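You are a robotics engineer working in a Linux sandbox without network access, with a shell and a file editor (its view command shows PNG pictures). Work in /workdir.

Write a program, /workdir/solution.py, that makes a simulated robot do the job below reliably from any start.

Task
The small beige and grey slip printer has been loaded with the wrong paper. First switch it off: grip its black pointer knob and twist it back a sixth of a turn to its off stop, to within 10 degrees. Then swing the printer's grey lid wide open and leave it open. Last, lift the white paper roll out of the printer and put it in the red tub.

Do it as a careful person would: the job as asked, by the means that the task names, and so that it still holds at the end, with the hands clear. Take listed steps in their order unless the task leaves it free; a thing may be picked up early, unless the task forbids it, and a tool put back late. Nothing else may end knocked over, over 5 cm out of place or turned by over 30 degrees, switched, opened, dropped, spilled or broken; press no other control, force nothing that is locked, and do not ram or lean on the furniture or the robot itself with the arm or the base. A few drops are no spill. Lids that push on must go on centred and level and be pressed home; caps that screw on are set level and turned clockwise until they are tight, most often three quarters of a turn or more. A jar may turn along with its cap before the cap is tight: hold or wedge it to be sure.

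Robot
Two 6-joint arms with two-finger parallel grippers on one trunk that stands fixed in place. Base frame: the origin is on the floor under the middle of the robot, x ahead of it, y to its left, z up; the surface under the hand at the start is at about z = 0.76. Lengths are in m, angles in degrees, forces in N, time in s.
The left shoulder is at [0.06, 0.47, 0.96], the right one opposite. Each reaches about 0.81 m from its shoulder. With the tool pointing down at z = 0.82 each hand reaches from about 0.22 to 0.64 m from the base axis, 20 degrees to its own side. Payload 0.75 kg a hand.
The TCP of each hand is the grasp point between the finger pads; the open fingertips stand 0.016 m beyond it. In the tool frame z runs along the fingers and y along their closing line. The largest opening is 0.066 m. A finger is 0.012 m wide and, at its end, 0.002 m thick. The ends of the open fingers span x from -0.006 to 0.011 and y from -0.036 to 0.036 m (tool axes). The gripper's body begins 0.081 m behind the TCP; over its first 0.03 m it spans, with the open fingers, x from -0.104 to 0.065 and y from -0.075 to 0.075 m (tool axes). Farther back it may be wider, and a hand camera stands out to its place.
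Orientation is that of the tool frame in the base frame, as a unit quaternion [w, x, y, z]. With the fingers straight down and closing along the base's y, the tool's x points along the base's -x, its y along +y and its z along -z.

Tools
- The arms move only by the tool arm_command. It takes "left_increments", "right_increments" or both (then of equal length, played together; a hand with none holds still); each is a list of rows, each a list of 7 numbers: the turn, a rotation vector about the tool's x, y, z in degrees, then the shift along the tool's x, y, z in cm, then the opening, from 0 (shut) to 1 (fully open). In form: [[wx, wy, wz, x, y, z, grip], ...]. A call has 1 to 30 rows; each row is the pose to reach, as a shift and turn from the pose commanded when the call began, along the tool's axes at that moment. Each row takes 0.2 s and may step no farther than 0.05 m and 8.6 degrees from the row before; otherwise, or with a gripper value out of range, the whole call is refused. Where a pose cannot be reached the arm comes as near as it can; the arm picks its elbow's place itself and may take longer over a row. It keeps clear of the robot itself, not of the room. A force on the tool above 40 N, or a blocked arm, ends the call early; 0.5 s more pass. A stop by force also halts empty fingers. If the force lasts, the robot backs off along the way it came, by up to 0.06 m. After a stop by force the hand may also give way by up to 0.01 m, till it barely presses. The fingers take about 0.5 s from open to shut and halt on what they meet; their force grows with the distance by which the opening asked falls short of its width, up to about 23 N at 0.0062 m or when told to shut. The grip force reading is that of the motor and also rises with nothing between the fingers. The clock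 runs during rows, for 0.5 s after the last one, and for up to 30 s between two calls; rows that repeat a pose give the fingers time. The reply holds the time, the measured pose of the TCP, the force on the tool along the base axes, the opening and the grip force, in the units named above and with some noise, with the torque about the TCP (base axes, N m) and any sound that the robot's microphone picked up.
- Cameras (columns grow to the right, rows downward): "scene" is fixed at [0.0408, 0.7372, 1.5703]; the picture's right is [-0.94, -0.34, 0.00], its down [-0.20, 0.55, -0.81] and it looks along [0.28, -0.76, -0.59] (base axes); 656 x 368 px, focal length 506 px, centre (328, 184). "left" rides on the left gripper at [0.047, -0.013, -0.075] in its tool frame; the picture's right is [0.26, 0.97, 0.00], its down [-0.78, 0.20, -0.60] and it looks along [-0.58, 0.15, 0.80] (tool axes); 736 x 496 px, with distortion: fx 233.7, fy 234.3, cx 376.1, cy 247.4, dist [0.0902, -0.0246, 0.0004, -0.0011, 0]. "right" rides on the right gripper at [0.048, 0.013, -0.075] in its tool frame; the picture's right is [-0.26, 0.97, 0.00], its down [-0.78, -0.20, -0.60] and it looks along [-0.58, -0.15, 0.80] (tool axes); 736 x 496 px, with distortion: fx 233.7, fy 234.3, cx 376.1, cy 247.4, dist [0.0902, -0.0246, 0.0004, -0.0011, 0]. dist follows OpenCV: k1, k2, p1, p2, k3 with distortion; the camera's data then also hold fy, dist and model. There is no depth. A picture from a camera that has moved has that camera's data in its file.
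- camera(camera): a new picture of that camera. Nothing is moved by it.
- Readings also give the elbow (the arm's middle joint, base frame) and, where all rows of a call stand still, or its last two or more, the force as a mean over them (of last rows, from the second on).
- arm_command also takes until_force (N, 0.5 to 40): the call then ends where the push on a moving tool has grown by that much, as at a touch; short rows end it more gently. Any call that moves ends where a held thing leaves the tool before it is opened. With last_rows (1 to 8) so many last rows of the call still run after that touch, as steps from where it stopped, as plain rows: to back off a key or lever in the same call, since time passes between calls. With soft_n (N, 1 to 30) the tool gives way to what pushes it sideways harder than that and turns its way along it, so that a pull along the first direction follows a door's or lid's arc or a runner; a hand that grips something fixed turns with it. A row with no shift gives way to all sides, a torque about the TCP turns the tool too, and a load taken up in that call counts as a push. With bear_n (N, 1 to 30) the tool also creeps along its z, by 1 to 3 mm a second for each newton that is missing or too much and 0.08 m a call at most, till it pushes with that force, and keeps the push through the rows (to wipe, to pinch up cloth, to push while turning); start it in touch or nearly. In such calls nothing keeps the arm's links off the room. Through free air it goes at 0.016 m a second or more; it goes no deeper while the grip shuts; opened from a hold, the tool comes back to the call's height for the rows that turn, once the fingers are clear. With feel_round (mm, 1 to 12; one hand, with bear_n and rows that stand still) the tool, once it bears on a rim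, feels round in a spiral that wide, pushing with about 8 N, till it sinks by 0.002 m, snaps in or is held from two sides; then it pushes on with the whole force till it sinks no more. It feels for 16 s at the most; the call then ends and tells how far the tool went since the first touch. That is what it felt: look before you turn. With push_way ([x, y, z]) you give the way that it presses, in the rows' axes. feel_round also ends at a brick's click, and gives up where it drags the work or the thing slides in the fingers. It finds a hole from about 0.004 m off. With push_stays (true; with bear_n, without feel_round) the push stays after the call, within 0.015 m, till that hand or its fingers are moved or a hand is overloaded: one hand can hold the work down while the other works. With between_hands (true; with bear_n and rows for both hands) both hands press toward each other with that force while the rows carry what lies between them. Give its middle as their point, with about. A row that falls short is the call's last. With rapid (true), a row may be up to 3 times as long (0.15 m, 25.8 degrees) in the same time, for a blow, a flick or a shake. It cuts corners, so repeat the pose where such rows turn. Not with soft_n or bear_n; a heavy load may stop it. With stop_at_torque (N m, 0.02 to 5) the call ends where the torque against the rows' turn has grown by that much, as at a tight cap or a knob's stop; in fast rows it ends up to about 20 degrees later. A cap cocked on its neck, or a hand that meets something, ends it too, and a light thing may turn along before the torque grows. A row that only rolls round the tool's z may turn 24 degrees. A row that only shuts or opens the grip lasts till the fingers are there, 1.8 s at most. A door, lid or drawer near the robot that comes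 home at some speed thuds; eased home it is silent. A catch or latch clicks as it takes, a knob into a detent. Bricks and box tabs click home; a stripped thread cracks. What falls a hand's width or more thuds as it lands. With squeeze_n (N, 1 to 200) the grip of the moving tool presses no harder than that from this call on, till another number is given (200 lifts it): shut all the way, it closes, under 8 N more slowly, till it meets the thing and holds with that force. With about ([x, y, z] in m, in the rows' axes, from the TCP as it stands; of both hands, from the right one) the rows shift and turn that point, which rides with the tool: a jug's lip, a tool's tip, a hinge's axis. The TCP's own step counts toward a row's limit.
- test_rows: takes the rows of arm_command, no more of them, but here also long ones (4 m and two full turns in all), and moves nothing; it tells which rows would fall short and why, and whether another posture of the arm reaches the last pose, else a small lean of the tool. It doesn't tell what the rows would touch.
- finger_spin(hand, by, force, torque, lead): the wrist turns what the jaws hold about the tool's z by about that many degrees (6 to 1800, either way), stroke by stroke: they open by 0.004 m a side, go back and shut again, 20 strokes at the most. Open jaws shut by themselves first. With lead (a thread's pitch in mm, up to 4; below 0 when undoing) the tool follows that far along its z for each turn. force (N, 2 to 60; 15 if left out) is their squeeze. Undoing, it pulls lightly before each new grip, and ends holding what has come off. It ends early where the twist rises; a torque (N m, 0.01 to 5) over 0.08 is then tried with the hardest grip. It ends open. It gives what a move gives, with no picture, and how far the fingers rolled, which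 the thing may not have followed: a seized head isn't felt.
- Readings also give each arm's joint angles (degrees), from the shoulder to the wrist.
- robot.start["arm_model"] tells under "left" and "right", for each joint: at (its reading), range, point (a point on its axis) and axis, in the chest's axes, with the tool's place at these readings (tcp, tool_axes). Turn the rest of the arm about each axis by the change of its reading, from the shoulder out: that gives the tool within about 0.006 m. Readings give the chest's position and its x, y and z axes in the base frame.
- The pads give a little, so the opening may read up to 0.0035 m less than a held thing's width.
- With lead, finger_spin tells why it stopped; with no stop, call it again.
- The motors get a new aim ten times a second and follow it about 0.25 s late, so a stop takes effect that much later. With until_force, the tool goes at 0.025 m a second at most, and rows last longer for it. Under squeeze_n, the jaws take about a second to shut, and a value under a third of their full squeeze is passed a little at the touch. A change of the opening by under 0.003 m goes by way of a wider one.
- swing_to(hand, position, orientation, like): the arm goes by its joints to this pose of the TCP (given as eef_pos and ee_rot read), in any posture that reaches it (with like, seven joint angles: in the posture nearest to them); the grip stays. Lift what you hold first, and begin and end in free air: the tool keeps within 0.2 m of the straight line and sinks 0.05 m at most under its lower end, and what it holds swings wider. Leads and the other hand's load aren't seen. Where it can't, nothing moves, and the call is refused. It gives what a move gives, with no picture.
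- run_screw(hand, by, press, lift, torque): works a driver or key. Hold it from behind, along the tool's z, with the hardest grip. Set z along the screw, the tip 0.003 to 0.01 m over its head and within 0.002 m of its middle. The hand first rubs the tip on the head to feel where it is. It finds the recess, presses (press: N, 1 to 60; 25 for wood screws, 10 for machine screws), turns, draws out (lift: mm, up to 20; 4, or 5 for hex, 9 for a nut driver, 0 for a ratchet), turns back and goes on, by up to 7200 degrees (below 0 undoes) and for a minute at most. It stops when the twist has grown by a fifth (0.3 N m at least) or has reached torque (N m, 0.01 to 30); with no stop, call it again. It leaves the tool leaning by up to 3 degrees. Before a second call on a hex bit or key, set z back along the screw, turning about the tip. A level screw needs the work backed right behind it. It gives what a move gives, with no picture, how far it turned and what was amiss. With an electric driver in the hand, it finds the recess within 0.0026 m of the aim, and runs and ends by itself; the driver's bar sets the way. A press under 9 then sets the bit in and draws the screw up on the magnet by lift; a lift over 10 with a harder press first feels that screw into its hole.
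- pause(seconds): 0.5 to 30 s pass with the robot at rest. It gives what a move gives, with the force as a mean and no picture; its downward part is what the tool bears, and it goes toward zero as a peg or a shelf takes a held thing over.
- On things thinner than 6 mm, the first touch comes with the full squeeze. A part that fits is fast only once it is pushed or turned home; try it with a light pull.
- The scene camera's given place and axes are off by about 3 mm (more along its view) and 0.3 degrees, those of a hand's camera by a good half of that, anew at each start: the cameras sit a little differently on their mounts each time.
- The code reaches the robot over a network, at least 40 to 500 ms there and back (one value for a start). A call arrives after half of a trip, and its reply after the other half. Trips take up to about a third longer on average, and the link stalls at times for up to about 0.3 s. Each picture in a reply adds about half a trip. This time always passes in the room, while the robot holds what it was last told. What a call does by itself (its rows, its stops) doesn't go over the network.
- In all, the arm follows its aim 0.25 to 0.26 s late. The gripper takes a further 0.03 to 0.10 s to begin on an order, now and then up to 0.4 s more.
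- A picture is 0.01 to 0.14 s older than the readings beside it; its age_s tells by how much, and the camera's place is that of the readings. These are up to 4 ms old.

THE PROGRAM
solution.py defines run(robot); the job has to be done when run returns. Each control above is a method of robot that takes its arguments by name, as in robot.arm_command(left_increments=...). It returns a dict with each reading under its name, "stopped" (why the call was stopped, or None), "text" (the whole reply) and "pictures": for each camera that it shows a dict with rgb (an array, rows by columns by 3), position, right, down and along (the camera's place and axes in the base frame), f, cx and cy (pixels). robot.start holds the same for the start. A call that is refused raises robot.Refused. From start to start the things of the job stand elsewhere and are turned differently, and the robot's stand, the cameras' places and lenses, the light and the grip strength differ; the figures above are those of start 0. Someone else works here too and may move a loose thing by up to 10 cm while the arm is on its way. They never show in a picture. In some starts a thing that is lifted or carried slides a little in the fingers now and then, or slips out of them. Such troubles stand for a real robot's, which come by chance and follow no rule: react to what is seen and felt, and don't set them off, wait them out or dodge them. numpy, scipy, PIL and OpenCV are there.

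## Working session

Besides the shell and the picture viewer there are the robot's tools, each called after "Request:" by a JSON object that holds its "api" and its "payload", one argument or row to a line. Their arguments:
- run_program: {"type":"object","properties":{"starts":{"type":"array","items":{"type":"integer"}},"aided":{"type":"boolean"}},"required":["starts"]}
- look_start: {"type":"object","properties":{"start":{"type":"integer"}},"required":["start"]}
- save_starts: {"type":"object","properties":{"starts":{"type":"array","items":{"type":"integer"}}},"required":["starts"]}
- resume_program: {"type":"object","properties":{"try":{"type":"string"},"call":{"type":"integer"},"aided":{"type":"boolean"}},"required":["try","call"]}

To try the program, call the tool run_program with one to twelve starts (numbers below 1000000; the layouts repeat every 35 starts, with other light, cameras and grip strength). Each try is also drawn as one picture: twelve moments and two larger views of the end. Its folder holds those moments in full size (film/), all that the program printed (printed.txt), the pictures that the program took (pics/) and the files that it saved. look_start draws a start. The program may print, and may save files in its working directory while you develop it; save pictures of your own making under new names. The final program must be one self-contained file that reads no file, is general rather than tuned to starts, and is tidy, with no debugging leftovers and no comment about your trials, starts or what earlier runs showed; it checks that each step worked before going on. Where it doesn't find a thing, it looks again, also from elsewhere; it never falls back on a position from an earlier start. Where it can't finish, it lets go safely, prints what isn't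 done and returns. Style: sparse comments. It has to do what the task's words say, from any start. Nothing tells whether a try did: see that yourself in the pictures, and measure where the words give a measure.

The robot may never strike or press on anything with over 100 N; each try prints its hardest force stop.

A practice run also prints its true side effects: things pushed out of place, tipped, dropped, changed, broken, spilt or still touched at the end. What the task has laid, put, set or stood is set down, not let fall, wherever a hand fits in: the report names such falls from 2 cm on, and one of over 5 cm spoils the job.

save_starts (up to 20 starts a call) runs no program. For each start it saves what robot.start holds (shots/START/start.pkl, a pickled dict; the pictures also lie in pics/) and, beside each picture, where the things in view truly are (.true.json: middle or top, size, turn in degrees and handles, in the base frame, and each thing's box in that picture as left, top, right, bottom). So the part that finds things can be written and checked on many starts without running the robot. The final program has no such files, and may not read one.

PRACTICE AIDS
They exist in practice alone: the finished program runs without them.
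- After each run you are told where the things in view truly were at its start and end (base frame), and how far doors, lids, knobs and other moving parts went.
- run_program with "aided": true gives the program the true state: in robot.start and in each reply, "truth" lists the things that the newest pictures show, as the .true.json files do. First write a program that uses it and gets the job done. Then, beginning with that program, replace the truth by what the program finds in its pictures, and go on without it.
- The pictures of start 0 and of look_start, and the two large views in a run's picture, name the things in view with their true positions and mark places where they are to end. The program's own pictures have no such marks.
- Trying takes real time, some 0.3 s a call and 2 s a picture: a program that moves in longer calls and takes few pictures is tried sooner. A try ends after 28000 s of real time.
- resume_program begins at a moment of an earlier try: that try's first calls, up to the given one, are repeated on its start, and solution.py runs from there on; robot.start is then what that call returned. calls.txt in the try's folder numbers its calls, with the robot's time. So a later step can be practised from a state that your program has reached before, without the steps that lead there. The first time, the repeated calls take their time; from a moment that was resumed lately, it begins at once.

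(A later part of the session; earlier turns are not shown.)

Request:
{"api": "run_program", "payload": {
  "starts": [12,0,1,3,26,29,14,19],
  "aided": true
}}

```text
start 12: the program ran to its end; ended at 115 s after 70 calls; force stops 0; side effects: none; picture: runs/009_start12/film.png
truly, at the start (base frame, m): printer power switch middle [0.4, -0.02, 0.851], turned to 60.0 degrees (shut 0.0, open 60.0); printer lid middle [0.496, -0.05, 0.845], turned to -0.0 degrees (shut 0.0, open 100.0); paper roll middle [0.48, -0.05, 0.806], turned -90.0 degrees; rejects tub top [0.397, -0.207, 0.763], turned 103.0 degrees; print key middle [0.4, -0.08, 0.844], slid to -0.0 (shut 0.0, open 0.002); rejects tub middle [0.397, -0.207, 0.785], turned 103.0 degrees; slip printer middle [0.423, -0.05, 0.803], turned -90.0 degrees; battery carton middle [0.427, -0.572, 0.954], turned -90.0 degrees; battery carton middle [0.44, -0.575, 0.934], turned -88.0 degrees; slip printer plug middle [0.593, 0.135, 0.845], turned -90.0 degrees; battery carton middle [0.435, -0.591, 0.913], turned -90.0 degrees; battery carton middle [0.438, -0.579, 0.893], turned -97.0 degrees; battery carton middle [0.442, -0.575, 0.872], turned -101.0 degrees; carton lid middle [0.536, -0.571, 0.946], turned to 81.9 degrees (shut 0.0, open 175.0); battery carton middle [0.437, -0.57, 0.852], turned -105.0 degrees; tuck tongue middle [0.551, -0.571, 0.95], turned to 75.4 degrees (shut -20.0, open 90.0)
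truly, at the end (base frame, m): printer power switch middle [0.399, -0.018, 0.851], turned to -0.0 degrees (shut 0.0, open 60.0); printer lid middle [0.495, -0.048, 0.845], turned to -0.0 degrees (shut 0.0, open 100.0); paper roll middle [0.479, -0.048, 0.806], turned -90.0 degrees; rejects tub top [0.397, -0.207, 0.763], turned 103.0 degrees; print key middle [0.399, -0.078, 0.844], slid to -0.0 (shut 0.0, open 0.002); slip printer middle [0.422, -0.048, 0.803], turned -90.0 degrees; rejects tub middle [0.397, -0.207, 0.785], turned 103.0 degrees; slip printer cord middle [0.559, 0.082, 0.772]; slip printer plug middle [0.593, 0.135, 0.845], turned -90.0 degrees; barcode reader plug middle [0.593, 0.235, 0.845], turned -90.0 degrees; barcode reader cord middle [0.554, 0.316, 0.773]
truly, parts that move: printer power switch turns from 0 (shut) to 60 (open) degrees: 60 at the start, -0 to 60 on the way, -0 at the end; printer lid turns from 0 (shut) to 100 (open) degrees: -0 at the start, -0 to -0 on the way, -0 at the end; print key slides from 0 (shut) to 2 (open) mm: -0 at the start, -0 to -0 on the way, -0 at the end; carton lid turns from 0 (shut) to 175 (open) degrees: 81.9 at the start, 81.9 to 81.9 on the way, 81.9 at the end; tuck tongue turns from -20 (shut) to 90 (open) degrees: 75.4 at the start, 75.4 to 75.4 on the way, 75.4 at the end
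Traceback (most recent call last):
  File "solution.py", line 648, in run
    with contextlib.redirect_stdout(b): _run(Spy(robot))
                                        ~~~~^^^^^^^^^^^^
  File "solution.py", line 610, in run
    job.switch_off()
    ~~~~~~~~~~~~~~^^
  File "solution.py", line 531, in switch_off
    raise Unfinished("the knob is not at its off stop")
<run_path>.Unfinished: the knob is not at its off stop

KNOB -58.5; KNOB -59.5; KNOB -60.0; KNOB -59.0; Traceback (most recent call last):; <run_path>.Unfinished: the knob is not at its off stop

start 0: the program ran to its end; ended at 81 s after 59 calls; force stops 0; side effects: none; picture: runs/009_start0/film.png
truly, at the start (base frame, m): printer power switch middle [0.35, -0.12, 0.851], turned to 60.0 degrees (shut 0.0, open 60.0); printer lid middle [0.446, -0.15, 0.845], turned to -0.0 degrees (shut 0.0, open 100.0); paper roll middle [0.43, -0.15, 0.806], turned -90.0 degrees; rejects tub top [0.291, -0.382, 0.763], turned 43.0 degrees; battery carton middle [0.377, -0.672, 0.954], turned -90.0 degrees; dust flap middle [0.496, -0.62, 0.935], turned to 77.0 degrees (shut 0.0, open 150.0); battery carton middle [0.39, -0.675, 0.934], turned -88.0 degrees; tuck tongue middle [0.5, -0.671, 0.95], turned to 75.4 degrees (shut -20.0, open 90.0); battery carton middle [0.385, -0.691, 0.913], turned -90.0 degrees; carton lid middle [0.499, -0.671, 0.925], turned to 84.3 degrees (shut 0.0, open 175.0); tuck tongue middle [0.513, -0.671, 0.928], turned to 78.8 degrees (shut -20.0, open 90.0); battery carton middle [0.388, -0.679, 0.893], turned -97.0 degrees; battery carton middle [0.392, -0.676, 0.872], turned -101.0 degrees; battery carton middle [0.387, -0.67, 0.852], turned -105.0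 degrees; battery carton middle [0.414, -0.663, 0.831], turned -106.0 degrees; rejects tub middle [0.291, -0.382, 0.785], turned 43.0 degrees
truly, at the end (base frame, m): printer power switch middle [0.35, -0.12, 0.851], turned to 0.6 degrees (shut 0.0, open 60.0); printer lid middle [0.446, -0.15, 0.845], turned to -0.0 degrees (shut 0.0, open 100.0); paper roll middle [0.43, -0.15, 0.806], turned -90.0 degrees; rejects tub top [0.291, -0.382, 0.763], turned 43.0 degrees; print key middle [0.35, -0.18, 0.844], slid to -0.0 (shut 0.0, open 0.002); slip printer middle [0.372, -0.15, 0.803], turned -90.0 degrees; slip printer cord middle [0.509, -0.02, 0.772]; slip printer plug middle [0.543, 0.035, 0.845], turned -90.0 degrees; rejects tub middle [0.291, -0.382, 0.785], turned 43.0 degrees; barcode reader cord middle [0.504, 0.216, 0.773]; box of anti-static bags middle [0.67, 0.3, 1.325], turned -82.0 degrees
truly, parts that move: printer power switch turns from 0 (shut) to 60 (open) degrees: 60 at the start, -0 to 60 on the way, 0.6 at the end; printer lid turns from 0 (shut) to 100 (open) degrees: -0 at the start, -0 to -0 on the way, -0 at the end; dust flap turns from 0 (shut) to 150 (open) degrees: 77 at the start, 77 to 77 on the way, 77 at the end; tuck tongue turns from -20 (shut) to 90 (open) degrees: 75.4 at the start, 75.4 to 75.4 on the way, 75.4 at the end; carton lid turns from 0 (shut) to 175 (open) degrees: 84.3 at the start, 84.3 to 84.3 on the way, 84.3 at the end; tuck tongue turns from -20 (shut) to 90 (open) degrees: 78.8 at the start, 78.8 to 78.8 on the way, 78.8 at the end; print key slides from 0 (shut) to 2 (open) mm: -0 at the start, -0 to -0 on the way, -0 at the end
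Traceback (most recent call last):
  File "solution.py", line 648, in run
    with contextlib.redirect_stdout(b): _run(Spy(robot))
                                        ~~~~^^^^^^^^^^^^
  File "solution.py", line 610, in run
    job.switch_off()
    ~~~~~~~~~~~~~~^^
  File "solution.py", line 531, in switch_off
    raise Unfinished("the knob is not at its off stop")
<run_path>.Unfinished: the knob is not at its off stop

KNOB -59.0; KNOB -60.0; KNOB -60.0; KNOB -60.0; Traceback (most recent call last):; <run_path>.Unfinished: the knob is not at its off stop

start 1: the program ran to its end; ended at 85 s after 70 calls; force stops 1, the hardest at 40 N; side effects: none; picture: runs/009_start1/film.png
truly, at the start (base frame, m): printer power switch middle [0.35, -0.07, 0.851], turned to 60.0 degrees (shut 0.0, open 60.0); printer lid middle [0.446, -0.1, 0.845], turned to -0.0 degrees (shut 0.0, open 100.0); paper roll middle [0.43, -0.1, 0.806], turned -90.0 degrees; rejects tub top [0.312, -0.356, 0.763], turned 165.0 degrees; print key middle [0.35, -0.13, 0.844], slid to -0.0 (shut 0.0, open 0.002); slip printer middle [0.372, -0.1, 0.803], turned -90.0 degrees; slip printer plug middle [0.543, 0.085, 0.845], turned -90.0 degrees; rejects tub middle [0.312, -0.356, 0.785], turned 165.0 degrees; barcode reader plug middle [0.543, 0.185, 0.845], turned -90.0 degrees; slip printer cord middle [0.509, 0.03, 0.772]; battery carton middle [0.377, -0.622, 0.954], turned -90.0 degrees; battery carton middle [0.39, -0.625, 0.934], turned -88.0 degrees; carton lid middle [0.486, -0.622, 0.946], turned to 81.9 degrees (shut 0.0, open 175.0); barcode reader cord middle [0.504, 0.266, 0.773]; tuck tongue middle [0.5, -0.621, 0.95], turned to 75.4 degrees (shut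 -20.0, open 90.0); battery carton middle [0.385, -0.641, 0.913], turned -90.0 degrees
truly, at the end (base frame, m): printer power switch middle [0.35, -0.07, 0.851], turned to 0.0 degrees (shut 0.0, open 60.0); printer lid middle [0.521, -0.1, 0.86], turned to 100.0 degrees (shut 0.0, open 100.0); paper roll middle [0.315, -0.355, 0.797], turned -90.0 degrees; rejects tub top [0.312, -0.356, 0.763], turned 165.0 degrees; rejects tub middle [0.312, -0.356, 0.785], turned 165.0 degrees; print key middle [0.35, -0.13, 0.844], slid to -0.0 (shut 0.0, open 0.002); battery carton middle [0.377, -0.622, 0.954], turned -90.0 degrees; battery carton middle [0.39, -0.625, 0.934], turned -88.0 degrees; battery carton middle [0.388, -0.629, 0.893], turned -97.0 degrees; battery carton middle [0.392, -0.626, 0.872], turned -101.0 degrees; battery carton middle [0.387, -0.62, 0.852], turned -105.0 degrees; battery carton middle [0.385, -0.641, 0.913], turned -90.0 degrees; dust flap middle [0.493, -0.588, 0.914], turned to 81.0 degrees (shut 0.0, open 150.0); battery carton middle [0.414, -0.613, 0.831], turned -106.0 degrees; dust flap middle [0.502, -0.59, 0.894], turned to 83.3 degrees (shut 0.0, open 150.0); battery carton middle [0.411, -0.611, 0.811], turned -105.0 degrees
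truly, parts that move: printer power switch turns from 0 (shut) to 60 (open) degrees: 60 at the start, -0 to 60 on the way, 0 at the end; printer lid turns from 0 (shut) to 100 (open) degrees: -0 at the start, -0 to 100 on the way, 100 at the end; print key slides from 0 (shut) to 2 (open) mm: -0 at the start, -0 to -0 on the way, -0 at the end; carton lid turns from 0 (shut) to 175 (open) degrees: 81.9 at the start, 81.9 to 81.9 on the way, 81.9 at the end; tuck tongue turns from -20 (shut) to 90 (open) degrees: 75.4 at the start, 75.4 to 75.4 on the way, 75.4 at the end; carton lid turns from 0 (shut) to 175 (open) degrees: 81.9 at the start, 81.9 to 81.9 on the way, 81.9 at the end; carton lid turns from 0 (shut) to 175 (open) degrees: 84.3 at the start, 84.3 to 84.3 on the way, 84.3 at the end; dust flap turns from 0 (shut) to 150 (open) degrees: 77 at the start, 77 to 77 on the way, 77 at the end
KNOB -60.0; KNOB 0.0; LID 101.0; TUB [ 0.306 -0.365] -106.0; ROLL 0.7142857142857143 [ 80.3  -0.7 -36.9]; STOP 65 ['stops so far: 1, the hardest at 40 N', 'stopped in row 2 (right hand): the force on the tool passed its limit at 40 N (the readings are from after the stop); the commanded pose is now the me'] [-0.2, 0.4, 4.2] 0.0576

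start 3: the program ran to its end; ended at 98 s after 72 calls; force stops 0; side effects: none; picture: runs/009_start3/film.png
truly, at the start (base frame, m): printer power switch middle [0.35, -0.12, 0.851], turned to 60.0 degrees (shut 0.0, open 60.0); printer lid middle [0.446, -0.15, 0.845], turned to -0.0 degrees (shut 0.0, open 100.0); paper roll middle [0.43, -0.15, 0.806], turned -90.0 degrees; rejects tub top [0.387, -0.349, 0.763], turned 120.0 degrees; print key middle [0.35, -0.18, 0.844], slid to -0.0 (shut 0.0, open 0.002); slip printer plug middle [0.543, 0.035, 0.845], turned -90.0 degrees; battery carton middle [0.377, -0.672, 0.954], turned -90.0 degrees; slip printer middle [0.373, -0.15, 0.803], turned -90.0 degrees; barcode reader plug middle [0.543, 0.135, 0.845], turned -90.0 degrees; rejects tub middle [0.387, -0.349, 0.785], turned 120.0 degrees; battery carton middle [0.39, -0.675, 0.934], turned -88.0 degrees; slip printer cord middle [0.509, -0.02, 0.772]; tuck tongue middle [0.501, -0.671, 0.95], turned to 75.4 degrees (shut -20.0, open 90.0); battery carton middle [0.385, -0.691, 0.913], turned -90.0 degrees; battery carton middle [0.388, -0.679, 0.893], turned -97.0 degrees; battery carton middle [0.392, -0.675, 0.872], turned -101.0 degrees
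truly, at the end (base frame, m): printer power switch middle [0.35, -0.12, 0.851], turned to 0.0 degrees (shut 0.0, open 60.0); printer lid middle [0.521, -0.15, 0.86], turned to 100.0 degrees (shut 0.0, open 100.0); paper roll middle [0.39, -0.35, 0.797], turned -89.0 degrees; rejects tub top [0.387, -0.349, 0.763], turned 120.0 degrees; rejects tub middle [0.387, -0.349, 0.785], turned 120.0 degrees; print key middle [0.35, -0.18, 0.844], slid to -0.0 (shut 0.0, open 0.002); slip printer middle [0.372, -0.15, 0.803], turned -90.0 degrees; dust flap middle [0.496, -0.62, 0.935], turned to 77.0 degrees (shut 0.0, open 150.0); battery carton middle [0.377, -0.672, 0.954], turned -90.0 degrees; battery carton middle [0.39, -0.675, 0.934], turned -88.0 degrees; battery carton middle [0.388, -0.679, 0.893], turned -97.0 degrees; battery carton middle [0.392, -0.675, 0.872], turned -101.0 degrees; battery carton middle [0.387, -0.67, 0.852], turned -105.0 degrees; battery carton middle [0.414, -0.663, 0.831], turned -106.0 degrees; battery carton middle [0.411, -0.661, 0.811], turned -105.0 degrees; battery carton middle [0.385, -0.691, 0.913], turned -90.0 degrees
truly, parts that move: printer power switch turns from 0 (shut) to 60 (open) degrees: 60 at the start, -0 to 60 on the way, 0 at the end; printer lid turns from 0 (shut) to 100 (open) degrees: -0 at the start, -0 to 100 on the way, 100 at the end; print key slides from 0 (shut) to 2 (open) mm: -0 at the start, -0 to -0 on the way, -0 at the end; tuck tongue turns from -20 (shut) to 90 (open) degrees: 75.4 at the start, 75.4 to 75.4 on the way, 75.4 at the end; dust flap turns from 0 (shut) to 150 (open) degrees: 77 at the start, 77 to 77 on the way, 77 at the end; dust flap turns from 0 (shut) to 150 (open) degrees: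 81 at the start, 81 to 81 on the way, 81 at the end; dust flap turns from 0 (shut) to 150 (open) degrees: 83.3 at the start, 83.3 to 83.3 on the way, 83.3 at the end; dust flap turns from 0 (shut) to 150 (open) degrees: 79.2 at the start, 79.2 to 79.2 on the way, 79.2 at the end
KNOB -59.5; KNOB -59.5; KNOB 0.0; LID 104.0; TUB [ 0.386 -0.352] 29.999999999999996; ROLL 0.6071428571428571 [ 80.5  -1.3 -36.9]

start 26: the program ran to its end; ended at 84 s after 66 calls; force stops 0; side effects: none; picture: runs/009_start26/film.png
truly, at the start (base frame, m): printer power switch middle [0.4, -0.07, 0.851], turned to 60.0 degrees (shut 0.0, open 60.0); printer lid middle [0.496, -0.1, 0.845], turned to -0.0 degrees (shut 0.0, open 100.0); rejects tub top [0.446, -0.265, 0.763], turned 122.0 degrees; print key middle [0.4, -0.13, 0.844], slid to -0.0 (shut 0.0, open 0.002); slip printer middle [0.422, -0.1, 0.803], turned -90.0 degrees; rejects tub middle [0.446, -0.265, 0.785], turned 122.0 degrees; slip printer plug middle [0.593, 0.085, 0.845], turned -90.0 degrees; barcode reader plug middle [0.593, 0.185, 0.845], turned -90.0 degrees; slip printer cord middle [0.559, 0.03, 0.772]
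truly, at the end (base frame, m): printer power switch middle [0.4, -0.07, 0.851], turned to 0.0 degrees (shut 0.0, open 60.0); printer lid middle [0.571, -0.1, 0.86], turned to 100.0 degrees (shut 0.0, open 100.0); paper roll middle [0.448, -0.267, 0.797], turned -89.0 degrees; rejects tub top [0.446, -0.265, 0.763], turned 122.0 degrees; rejects tub middle [0.446, -0.265, 0.785], turned 122.0 degrees; print key middle [0.4, -0.13, 0.844], slid to -0.0 (shut 0.0, open 0.002); slip printer middle [0.422, -0.1, 0.803], turned -90.0 degrees; battery carton middle [0.427, -0.622, 0.954], turned -90.0 degrees; battery carton middle [0.44, -0.625, 0.934], turned -88.0 degrees; dust flap middle [0.556, -0.596, 0.853], turned to 88.7 degrees (shut 0.0, open 150.0); battery carton middle [0.464, -0.613, 0.831], turned -106.0 degrees; slip printer cord middle [0.559, 0.03, 0.772]; battery carton middle [0.437, -0.62, 0.852], turned -105.0 degrees; battery carton middle [0.442, -0.626, 0.872], turned -101.0 degrees; battery carton middle [0.438, -0.629, 0.893], turned -97.0 degrees; battery carton middle [0.461, -0.611, 0.811], turned -105.0 degrees
truly, parts that move: printer power switch turns from 0 (shut) to 60 (open) degrees: 60 at the start, -0 to 60 on the way, 0 at the end; printer lid turns from 0 (shut) to 100 (open) degrees: -0 at the start, -0 to 100 on the way, 100 at the end; print key slides from 0 (shut) to 2 (open) mm: -0 at the start, -0 to -0 on the way, -0 at the end; dust flap turns from 0 (shut) to 150 (open) degrees: 77 at the start, 77 to 77 on the way, 77 at the end; dust flap turns from 0 (shut) to 150 (open) degrees: 81 at the start, 81 to 81 on the way, 81 at the end; dust flap turns from 0 (shut) to 150 (open) degrees: 83.3 at the start, 83.3 to 88.7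 on the way, 88.7 at the end; dust flap turns from 0 (shut) to 150 (open) degrees: 79.2 at the start, 79.2 to 79.2 on the way, 79.2 at the end; dust flap turns from 0 (shut) to 150 (open) degrees: 88.7 at the start, 88.7 to 88.7 on the way, 88.7 at the end
KNOB -59.5; KNOB 0.5; LID 104.0; TUB [ 0.448 -0.27 ] 31.999999999999993; ROLL 0.7142857142857143 [ 80.3  -0.8 -37.1]

start 29: the program ran to its end; ended at 88 s after 55 calls; force stops 0; side effects: none; picture: runs/009_start29/film.png
truly, at the start (base frame, m): printer power switch middle [0.35, -0.12, 0.851], turned to 60.0 degrees (shut 0.0, open 60.0); printer lid middle [0.446, -0.15, 0.845], turned to -0.0 degrees (shut 0.0, open 100.0); paper roll middle [0.43, -0.15, 0.806], turned -90.0 degrees; rejects tub top [0.448, -0.32, 0.763], turned 112.0 degrees; print key middle [0.35, -0.18, 0.844], slid to -0.0 (shut 0.0, open 0.002); rejects tub middle [0.448, -0.32, 0.785], turned 112.0 degrees; dust flap middle [0.485, -0.618, 0.955], turned to 89.3 degrees (shut 0.0, open 150.0); battery carton middle [0.377, -0.672, 0.954], turned -90.0 degrees; battery carton middle [0.39, -0.675, 0.934], turned -88.0 degrees; slip printer middle [0.373, -0.15, 0.803], turned -90.0 degrees; battery carton middle [0.385, -0.691, 0.913], turned -90.0 degrees; battery carton middle [0.388, -0.679, 0.893], turned -97.0 degrees; battery carton middle [0.392, -0.675, 0.872], turned -101.0 degrees; tuck tongue middle [0.501, -0.671, 0.95], turned to 75.4 degrees (shut -20.0, open 90.0); dust flap middle [0.502, -0.64, 0.894], turned to 83.3 degrees (shut 0.0, open 150.0); battery carton middle [0.387, -0.67, 0.852], turned -105.0 degrees
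truly, at the end (base frame, m): printer power switch middle [0.35, -0.12, 0.851], turned to 60.0 degrees (shut 0.0, open 60.0); printer lid middle [0.445, -0.15, 0.845], turned to -0.0 degrees (shut 0.0, open 100.0); paper roll middle [0.429, -0.15, 0.806], turned -90.0 degrees; print key middle [0.35, -0.18, 0.844], slid to -0.0 (shut 0.0, open 0.002); slip printer middle [0.372, -0.15, 0.803], turned -90.0 degrees; slip printer cord middle [0.508, -0.019, 0.772]; slip printer plug middle [0.543, 0.035, 0.845], turned -90.0 degrees; rejects tub middle [0.448, -0.32, 0.785], turned 112.0 degrees; barcode reader plug middle [0.543, 0.135, 0.845], turned -90.0 degrees; barcode reader cord middle [0.504, 0.216, 0.773]
truly, parts that move: printer power switch turns from 0 (shut) to 60 (open) degrees: 60 at the start, 59.6 to 60 on the way, 60 at the end; printer lid turns from 0 (shut) to 100 (open) degrees: -0 at the start, -0 to -0 on the way, -0 at the end; print key slides from 0 (shut) to 2 (open) mm: -0 at the start, -0 to -0 on the way, -0 at the end; dust flap turns from 0 (shut) to 150 (open) degrees: 89.3 at the start, 89.3 to 89.3 on the way, 89.3 at the end; tuck tongue turns from -20 (shut) to 90 (open) degrees: 75.4 at the start, 75.4 to 75.4 on the way, 75.4 at the end; dust flap turns from 0 (shut) to 150 (open) degrees: 83.3 at the start, 83.3 to 83.3 on the way, 83.3 at the end
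Traceback (most recent call last):
  File "solution.py", line 648, in run
    with contextlib.redirect_stdout(b): _run(Spy(robot))
                                        ~~~~^^^^^^^^^^^^
  File "solution.py", line 610, in run
    job.switch_off()
    ~~~~~~~~~~~~~~^^
  File "solution.py", line 531, in switch_off
    raise Unfinished("the knob is not at its off stop")
<run_path>.Unfinished: the knob is not at its off stop

KNOB -60.0; KNOB -60.0; KNOB -59.0; KNOB -59.5; Traceback (most recent call last):; <run_path>.Unfinished: the knob is not at its off stop

start 14: the program ran to its end; ended at 94 s after 56 calls; force stops 0; side effects: none; picture: runs/009_start14/film.png
truly, at the start (base frame, m): printer power switch middle [0.4, -0.02, 0.851], turned to 60.0 degrees (shut 0.0, open 60.0); printer lid middle [0.496, -0.05, 0.845], turned to -0.0 degrees (shut 0.0, open 100.0); paper roll middle [0.48, -0.05, 0.806], turned -90.0 degrees; rejects tub top [0.347, -0.383, 0.763], turned -2.0 degrees; print key middle [0.4, -0.08, 0.844], slid to -0.0 (shut 0.0, open 0.002); slip printer middle [0.422, -0.05, 0.803], turned -90.0 degrees; rejects tub middle [0.347, -0.383, 0.785], turned -2.0 degrees; slip printer plug middle [0.593, 0.135, 0.845], turned -90.0 degrees; slip printer cord middle [0.559, 0.08, 0.772]; barcode reader plug middle [0.593, 0.235, 0.845], turned -90.0 degrees; dust flap middle [0.535, -0.518, 0.955], turned to 89.3 degrees (shut 0.0, open 150.0); battery carton middle [0.427, -0.572, 0.954], turned -90.0 degrees
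truly, at the end (base frame, m): printer power switch middle [0.4, -0.019, 0.851], turned to 60.0 degrees (shut 0.0, open 60.0); printer lid middle [0.496, -0.05, 0.845], turned to -0.0 degrees (shut 0.0, open 100.0); paper roll middle [0.48, -0.05, 0.806], turned -90.0 degrees; rejects tub top [0.347, -0.383, 0.763], turned -2.0 degrees; print key middle [0.4, -0.079, 0.844], slid to -0.0 (shut 0.0, open 0.002); slip printer middle [0.423, -0.049, 0.803], turned -90.0 degrees; slip printer cord middle [0.559, 0.08, 0.772]; slip printer plug middle [0.593, 0.135, 0.845], turned -90.0 degrees; barcode reader plug middle [0.593, 0.235, 0.845], turned -90.0 degrees; rejects tub middle [0.347, -0.383, 0.785], turned -2.0 degrees; barcode reader cord middle [0.554, 0.316, 0.773]
truly, parts that move: printer power switch turns from 0 (shut) to 60 (open) degrees: 60 at the start, 59.1 to 60 on the way, 60 at the end; printer lid turns from 0 (shut) to 100 (open) degrees: -0 at the start, -0 to -0 on the way, -0 at the end; print key slides from 0 (shut) to 2 (open) mm: -0 at the start, -0 to -0 on the way, -0 at the end; dust flap turns from 0 (shut) to 150 (open) degrees: 89.3 at the start, 89.3 to 89.3 on the way, 89.3 at the end
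Traceback (most recent call last):
  File "solution.py", line 648, in run
    with contextlib.redirect_stdout(b): _run(Spy(robot))
                                        ~~~~^^^^^^^^^^^^
  File "solution.py", line 610, in run
    job.switch_off()
    ~~~~~~~~~~~~~~^^
  File "solution.py", line 531, in switch_off
    raise Unfinished("the knob is not at its off stop")
<run_path>.Unfinished: the knob is not at its off stop

KNOB -60.0; KNOB -59.5; KNOB -59.5; KNOB -60.0; Traceback (most recent call last):; <run_path>.Unfinished: the knob is not at its off stop

start 19: the program ran to its end; ended at 98 s after 73 calls; force stops 0; side effects: none; picture: runs/009_start19/film.png
truly, at the start (base frame, m): printer power switch middle [0.35, -0.07, 0.851], turned to 60.0 degrees (shut 0.0, open 60.0); printer lid middle [0.446, -0.1, 0.845], turned to -0.0 degrees (shut 0.0, open 100.0); paper roll middle [0.43, -0.1, 0.806], turned -90.0 degrees; rejects tub top [0.271, -0.285, 0.763], turned -7.0 degrees; print key middle [0.35, -0.13, 0.844], slid to -0.0 (shut 0.0, open 0.002); slip printer middle [0.373, -0.1, 0.803], turned -90.0 degrees; slip printer plug middle [0.543, 0.085, 0.845], turned -90.0 degrees; rejects tub middle [0.271, -0.285, 0.785], turned -7.0 degrees; barcode reader plug middle [0.543, 0.185, 0.845], turned -90.0 degrees; slip printer cord middle [0.509, 0.03, 0.772]; battery carton middle [0.377, -0.622, 0.954], turned -90.0 degrees; battery carton middle [0.39, -0.625, 0.934], turned -88.0 degrees; battery carton middle [0.385, -0.641, 0.913], turned -90.0 degrees; battery carton middle [0.388, -0.629, 0.893], turned -97.0 degrees; barcode reader cord middle [0.504, 0.266, 0.773]; battery carton middle [0.392, -0.625, 0.872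], turned -101.0 degrees
truly, at the end (base frame, m): printer power switch middle [0.35, -0.07, 0.851], turned to 0.0 degrees (shut 0.0, open 60.0); printer lid middle [0.521, -0.1, 0.86], turned to 100.0 degrees (shut 0.0, open 100.0); paper roll middle [0.274, -0.286, 0.797], turned -90.0 degrees; rejects tub top [0.271, -0.285, 0.763], turned -7.0 degrees; rejects tub middle [0.271, -0.285, 0.785], turned -7.0 degrees; print key middle [0.35, -0.13, 0.844], slid to -0.0 (shut 0.0, open 0.002); slip printer middle [0.372, -0.1, 0.803], turned -90.0 degrees; battery carton middle [0.377, -0.622, 0.954], turned -90.0 degrees; dust flap middle [0.485, -0.568, 0.955], turned to 89.3 degrees (shut 0.0, open 150.0); battery carton middle [0.39, -0.625, 0.934], turned -88.0 degrees; dust flap middle [0.496, -0.57, 0.935], turned to 77.0 degrees (shut 0.0, open 150.0); battery carton middle [0.387, -0.62, 0.852], turned -105.0 degrees; battery carton middle [0.388, -0.629, 0.893], turned -97.0 degrees; battery carton middle [0.392, -0.625, 0.872], turned -101.0 degrees; battery carton middle [0.414, -0.613, 0.831], turned -106.0 degrees; battery carton middle [0.385, -0.641, 0.913], turned -90.0 degrees
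truly, parts that move: printer power switch turns from 0 (shut) to 60 (open) degrees: 60 at the start, -0 to 60 on the way, 0 at the end; printer lid turns from 0 (shut) to 100 (open) degrees: -0 at the start, -0 to 100 on the way, 100 at the end; print key slides from 0 (shut) to 2 (open) mm: -0 at the start, -0 to -0 on the way, -0 at the end; dust flap turns from 0 (shut) to 150 (open) degrees: 77 at the start, 77 to 77 on the way, 77 at the end; dust flap turns from 0 (shut) to 150 (open) degrees: 81 at the start, 81 to 81 on the way, 81 at the end; dust flap turns from 0 (shut) to 150 (open) degrees: 83.3 at the start, 83.3 to 83.3 on the way, 83.3 at the end; dust flap turns from 0 (shut) to 150 (open) degrees: 79.2 at the start, 79.2 to 79.2 on the way, 79.2 at the end; dust flap turns from 0 (shut) to 150 (open) degrees: 88.7 at the start, 88.7 to 88.7 on the way, 88.7 at the end
KNOB -60.5; KNOB -59.5; KNOB 0.0; LID 104.0; TUB [ 0.272 -0.282] -96.00000000000001; ROLL 0.7142857142857143 [ 80.2   0.1 -36.5]
```

```bash
cd /workdir; for s in 29 14 0 3; do grep -E "stop|knob|HEARD" runs/009_start$s/trace.txt | cut -c1-250 | head -5; echo; done; tail -14 runs/009_start1/trace.txt | cut -c1-170| sed 's/  */ /g'; for s in 3 26 19; do grep -B3 -A1 "in tub" runs/009_start$s/trace.txt | cut -c1-170| sed 's/  */ /g'; done; grep -E "mv|REG" runs/009_start14/trace.txt | head -12 | sed 's/  */ /g'
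```

```text
PEEK knob grip gap 0.0256
PEEK knob turned gap 0.0256
PEEK knob grip gap 0.0236
PEEK knob turned gap 0.0236
PEEK knob grip gap 0.0223

PEEK knob grip gap 0.0182
PEEK knob turned gap 0.0182
PEEK knob grip gap 0.0166
PEEK knob turned gap 0.0166
PEEK knob grip gap 0.0184

PEEK knob grip gap 0.024
PEEK knob turned gap 0.024
PEEK knob grip gap 0.0232
PEEK knob turned gap 0.0232
PEEK knob grip gap 0.0232

PEEK knob grip gap 0.015
PEEK knob turned gap 0.015
PEEK knob grip gap 0.0078
   HEARD click call 27
PEEK knob turned gap 0.0086

 PIC 21 right call 59 {'itch': 0.0, ' lid': 100.0, 'roll': [0.309, -0.355, 0.894], ' tub': [0.312, -0.356, 0.785], 'nter': [0.372, -0.1, 0.803]}
 PIC 22 scene call 60 {'itch': 0.0, ' lid': 100.0, 'roll': [0.309, -0.355, 0.894], ' tub': [0.312, -0.356, 0.785], 'nter': [0.372, -0.1, 0.803]}
 mv 61 t 75.2 rows 12 at [ 0.31 -0.365 0.839] err [ 0.6 -0.1 -0.5 -0.4 0.8 1.3] F [3.8, 0.8, 6.9] elb 142.8 gap 0.0576 32.9
 mv 62 t 76.5 rows 3 at [ 0.312 -0.365 0.835] err [ 0.1 -0.6 0. 1.1 1.1 5.7] F [-10.0, -4.9, 22.9] elb 142.9 gap 0.0576 32.7
 mv 63 t 77.5 rows 1 at [ 0.316 -0.365 0.834] err [ 0.2 -1.4 0.1 5.2 1.4 4.7] F [-10.0, -5.7, 28.2] elb 142.9 gap 0.0576 32.4
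 mv 64 t 78.5 rows 1 at [ 0.316 -0.364 0.834] err [ 0.5 -1.4 0.7 5.4 1.6 4.6] F [-6.5, -4.9, 33.3] elb 142.9 gap 0.0576 33.3
STOP 65 ['stops so far: 1, the hardest at 40 N', 'stopped in row 2 (right hand): the force on the tool passed its limit at 40 N (the readings are from after the stop); th
 mv 65 t 79.6 rows 1 at [ 0.316 -0.364 0.835] err [ 0.6 -1.4 0.5 5.1 2.5 4.9] F [-0.2, 0.4, 4.2] elb 142.8 gap 0.0576 33.5
 mv 66 t 80.7 rows 1 at [ 0.316 -0.364 0.835] err [ 0.4 -1.3 0.5 5.1 2.4 5. ] F [2.0, 1.5, 8.7] elb 142.8 gap 0.0576 33.5
PEEK in tub gap 0.0576
 PIC 23 right call 67 {'itch': 0.0, ' lid': 100.0, 'roll': [0.312, -0.355, 0.797], ' tub': [0.312, -0.356, 0.785], 'nter': [0.372, -0.1, 0.803]}
 mv 69 t 84.5 rows 9 at [ 0.313 -0.365 0.952] err [-0. -0. 0.1 -1.4 0.1 -1.4] F [0.9, 0.6, -9.8] elb 131.6 gap 0.0663 0.0
PEEK end gap 0.0663
 PIC 24 right call 70 {'itch': 0.0, ' lid': 100.0, 'roll': [0.315, -0.355, 0.797], ' tub': [0.312, -0.356, 0.785]}
 PIC 26 scene call 66 {'itch': 0.0, ' lid': 100.0, 'roll': [0.385, -0.348, 0.899], ' tub': [0.387, -0.349, 0.785], 'nter': [0.372, -0.15, 0.803]}
 mv 67 t 91.9 rows 12 at [ 0.392 -0.353 0.84 ] err [-0.2 -0.1 -0.3 0.9 -1.5 1.7] F [2.8, 0.4, 5.9] elb 127.7 gap 0.0576 31.7
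 mv 68 t 93.3 rows 3 at [ 0.391 -0.351 0.831] err [-0.1 -0.1 0. 0.4 0.1 0.4] F [3.4, -0.7, 5.3] elb 128.3 gap 0.0576 31.7
PEEK in tub gap 0.0576
 PIC 27 right call 69 {'itch': 0.0, ' lid': 100.0, 'roll': [0.385, -0.35, 0.798], ' tub': [0.387, -0.349, 0.785], 'nter': [0.372, -0.15, 0.803]}
 mv 60 t 77.7 rows 4 at [ 0.453 -0.27 0.829] err [-0.1 0.1 -0.1 -1.1 0.7 -0.7] F [-2.6, -1.7, 6.1] elb 108.0 gap 0.0578 28.2
 mv 61 t 78.8 rows 1 at [ 0.453 -0.27 0.829] err [-0.1 0.1 -0.1 -1. 0.7 -0.6] F [-2.8, -0.3, 0.7] elb 108.0 gap 0.0578 28.0
 mv 62 t 79.8 rows 1 at [ 0.453 -0.271 0.829] err [ 0. 0.1 0.5 -0.7 0.1 -0.8] F [3.3, 5.1, 0.6] elb 108.0 gap 0.0578 27.9
PEEK in tub gap 0.0578
 PIC 23 right call 63 {'itch': 0.0, ' lid': 100.0, 'roll': [0.443, -0.267, 0.797], ' tub': [0.446, -0.265, 0.785], 'nter': [0.422, -0.1, 0.803]}
 PIC 26 scene call 67 {'itch': 0.0, ' lid': 100.0, 'roll': [0.27, -0.285, 0.899], ' tub': [0.271, -0.285, 0.785], 'nter': [0.372, -0.1, 0.803]}
 mv 68 t 91.8 rows 12 at [ 0.277 -0.282 0.839] err [ 0.4 -0.3 -0.1 1.4 -0.1 1.4] F [1.7, 1.9, 6.2] elb 139.7 gap 0.0576 32.9
 mv 69 t 93.3 rows 3 at [ 0.276 -0.282 0.83 ] err [-0.2 -0.3 0. 0.2 0. 0.1] F [2.4, 1.2, 7.3] elb 139.9 gap 0.0576 33.1
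PEEK in tub gap 0.0576
 PIC 27 right call 70 {'itch': 0.0, ' lid': 100.0, 'roll': [0.269, -0.286, 0.797], ' tub': [0.271, -0.285, 0.785], 'nter': [0.372, -0.1, 0.803]}
 mv 1 t 4.0 rows 15 at [0.258 0.404 1.151] err [-1. -0.6 -0. -1.5 3.5 0.8] F [8.7, -4.4, 7.2] elb 97.6 gap 0.066 0.0
 mv 3 t 7.3 rows 8 at [ 0.369 -0.047 0.99 ] err [-0. 0.2 -0.1 -0.8 0.4 0.9] F [-10.2, -16.1, -4.3] elb 65.2 gap 0.0659 0.1
 REG 1 0.96 188 [-1.3 -1.2 2. 3.3 -7.6 -2.6] tip [-31.1 6.2 134.3]
 mv 5 t 9.4 rows 4 at [ 0.391 -0.028 0.923] err [ 0.3 -0.4 -0. 1.2 0.7 3.8] F [1.3, 2.7, 5.5] elb 68.0 gap 0.0659 0.2
 REG 1 0.99 166 [ 0.1 0.6 0.1 0.8 -0.6 -0.1] tip [-10.1 21.4 63.9]
 mv 7 t 13.3 rows 13 at [ 0.399 -0.02 0.898] err [-0.1 0.1 -0.3 0.2 0.8 -0.5] F [-12.6, -17.6, -0.1] elb 66.7 gap 0.0659 0.1
 REG 1 0.96 137 [ 0.1 0.2 0.1 0.1 1.1 -0.1] tip [ 0. 29.7 39.5]
 mv 10 t 16.5 rows 3 at [ 0.399 -0.023 0.875] err [-0. 0.3 0. -0.1 -2.2 -0.1] F [-13.5, -16.9, 0.2] elb 66.1 gap 0.03 0.2
 mv 11 t 18.0 rows 3 at [ 0.399 -0.02 0.868] err [-0.4 -0. 0.1 -0.2 -0. -0. ] F [-3.8, -6.3, 4.3] elb 66.1 gap 0.03 0.0
 REG 5 0.88 82 [-0.1 0.1 -0.1 -0.1 0.2 0.2] tip [-2.8 28.8 8.2]
 REG 5 0.88 82 [-0.1 0.1 -0.1 -0.1 0.2 0.2] tip [-2.9 28.8 8.2]
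 mv 16 t 27.6 rows 3 at [ 0.397 -0.02 0.897] err [-0.4 0.2 -0.1 -0.1 0.1 -4.9] F [2.3, 4.0, -7.1] elb 62.7 gap 0.03 0.1
```

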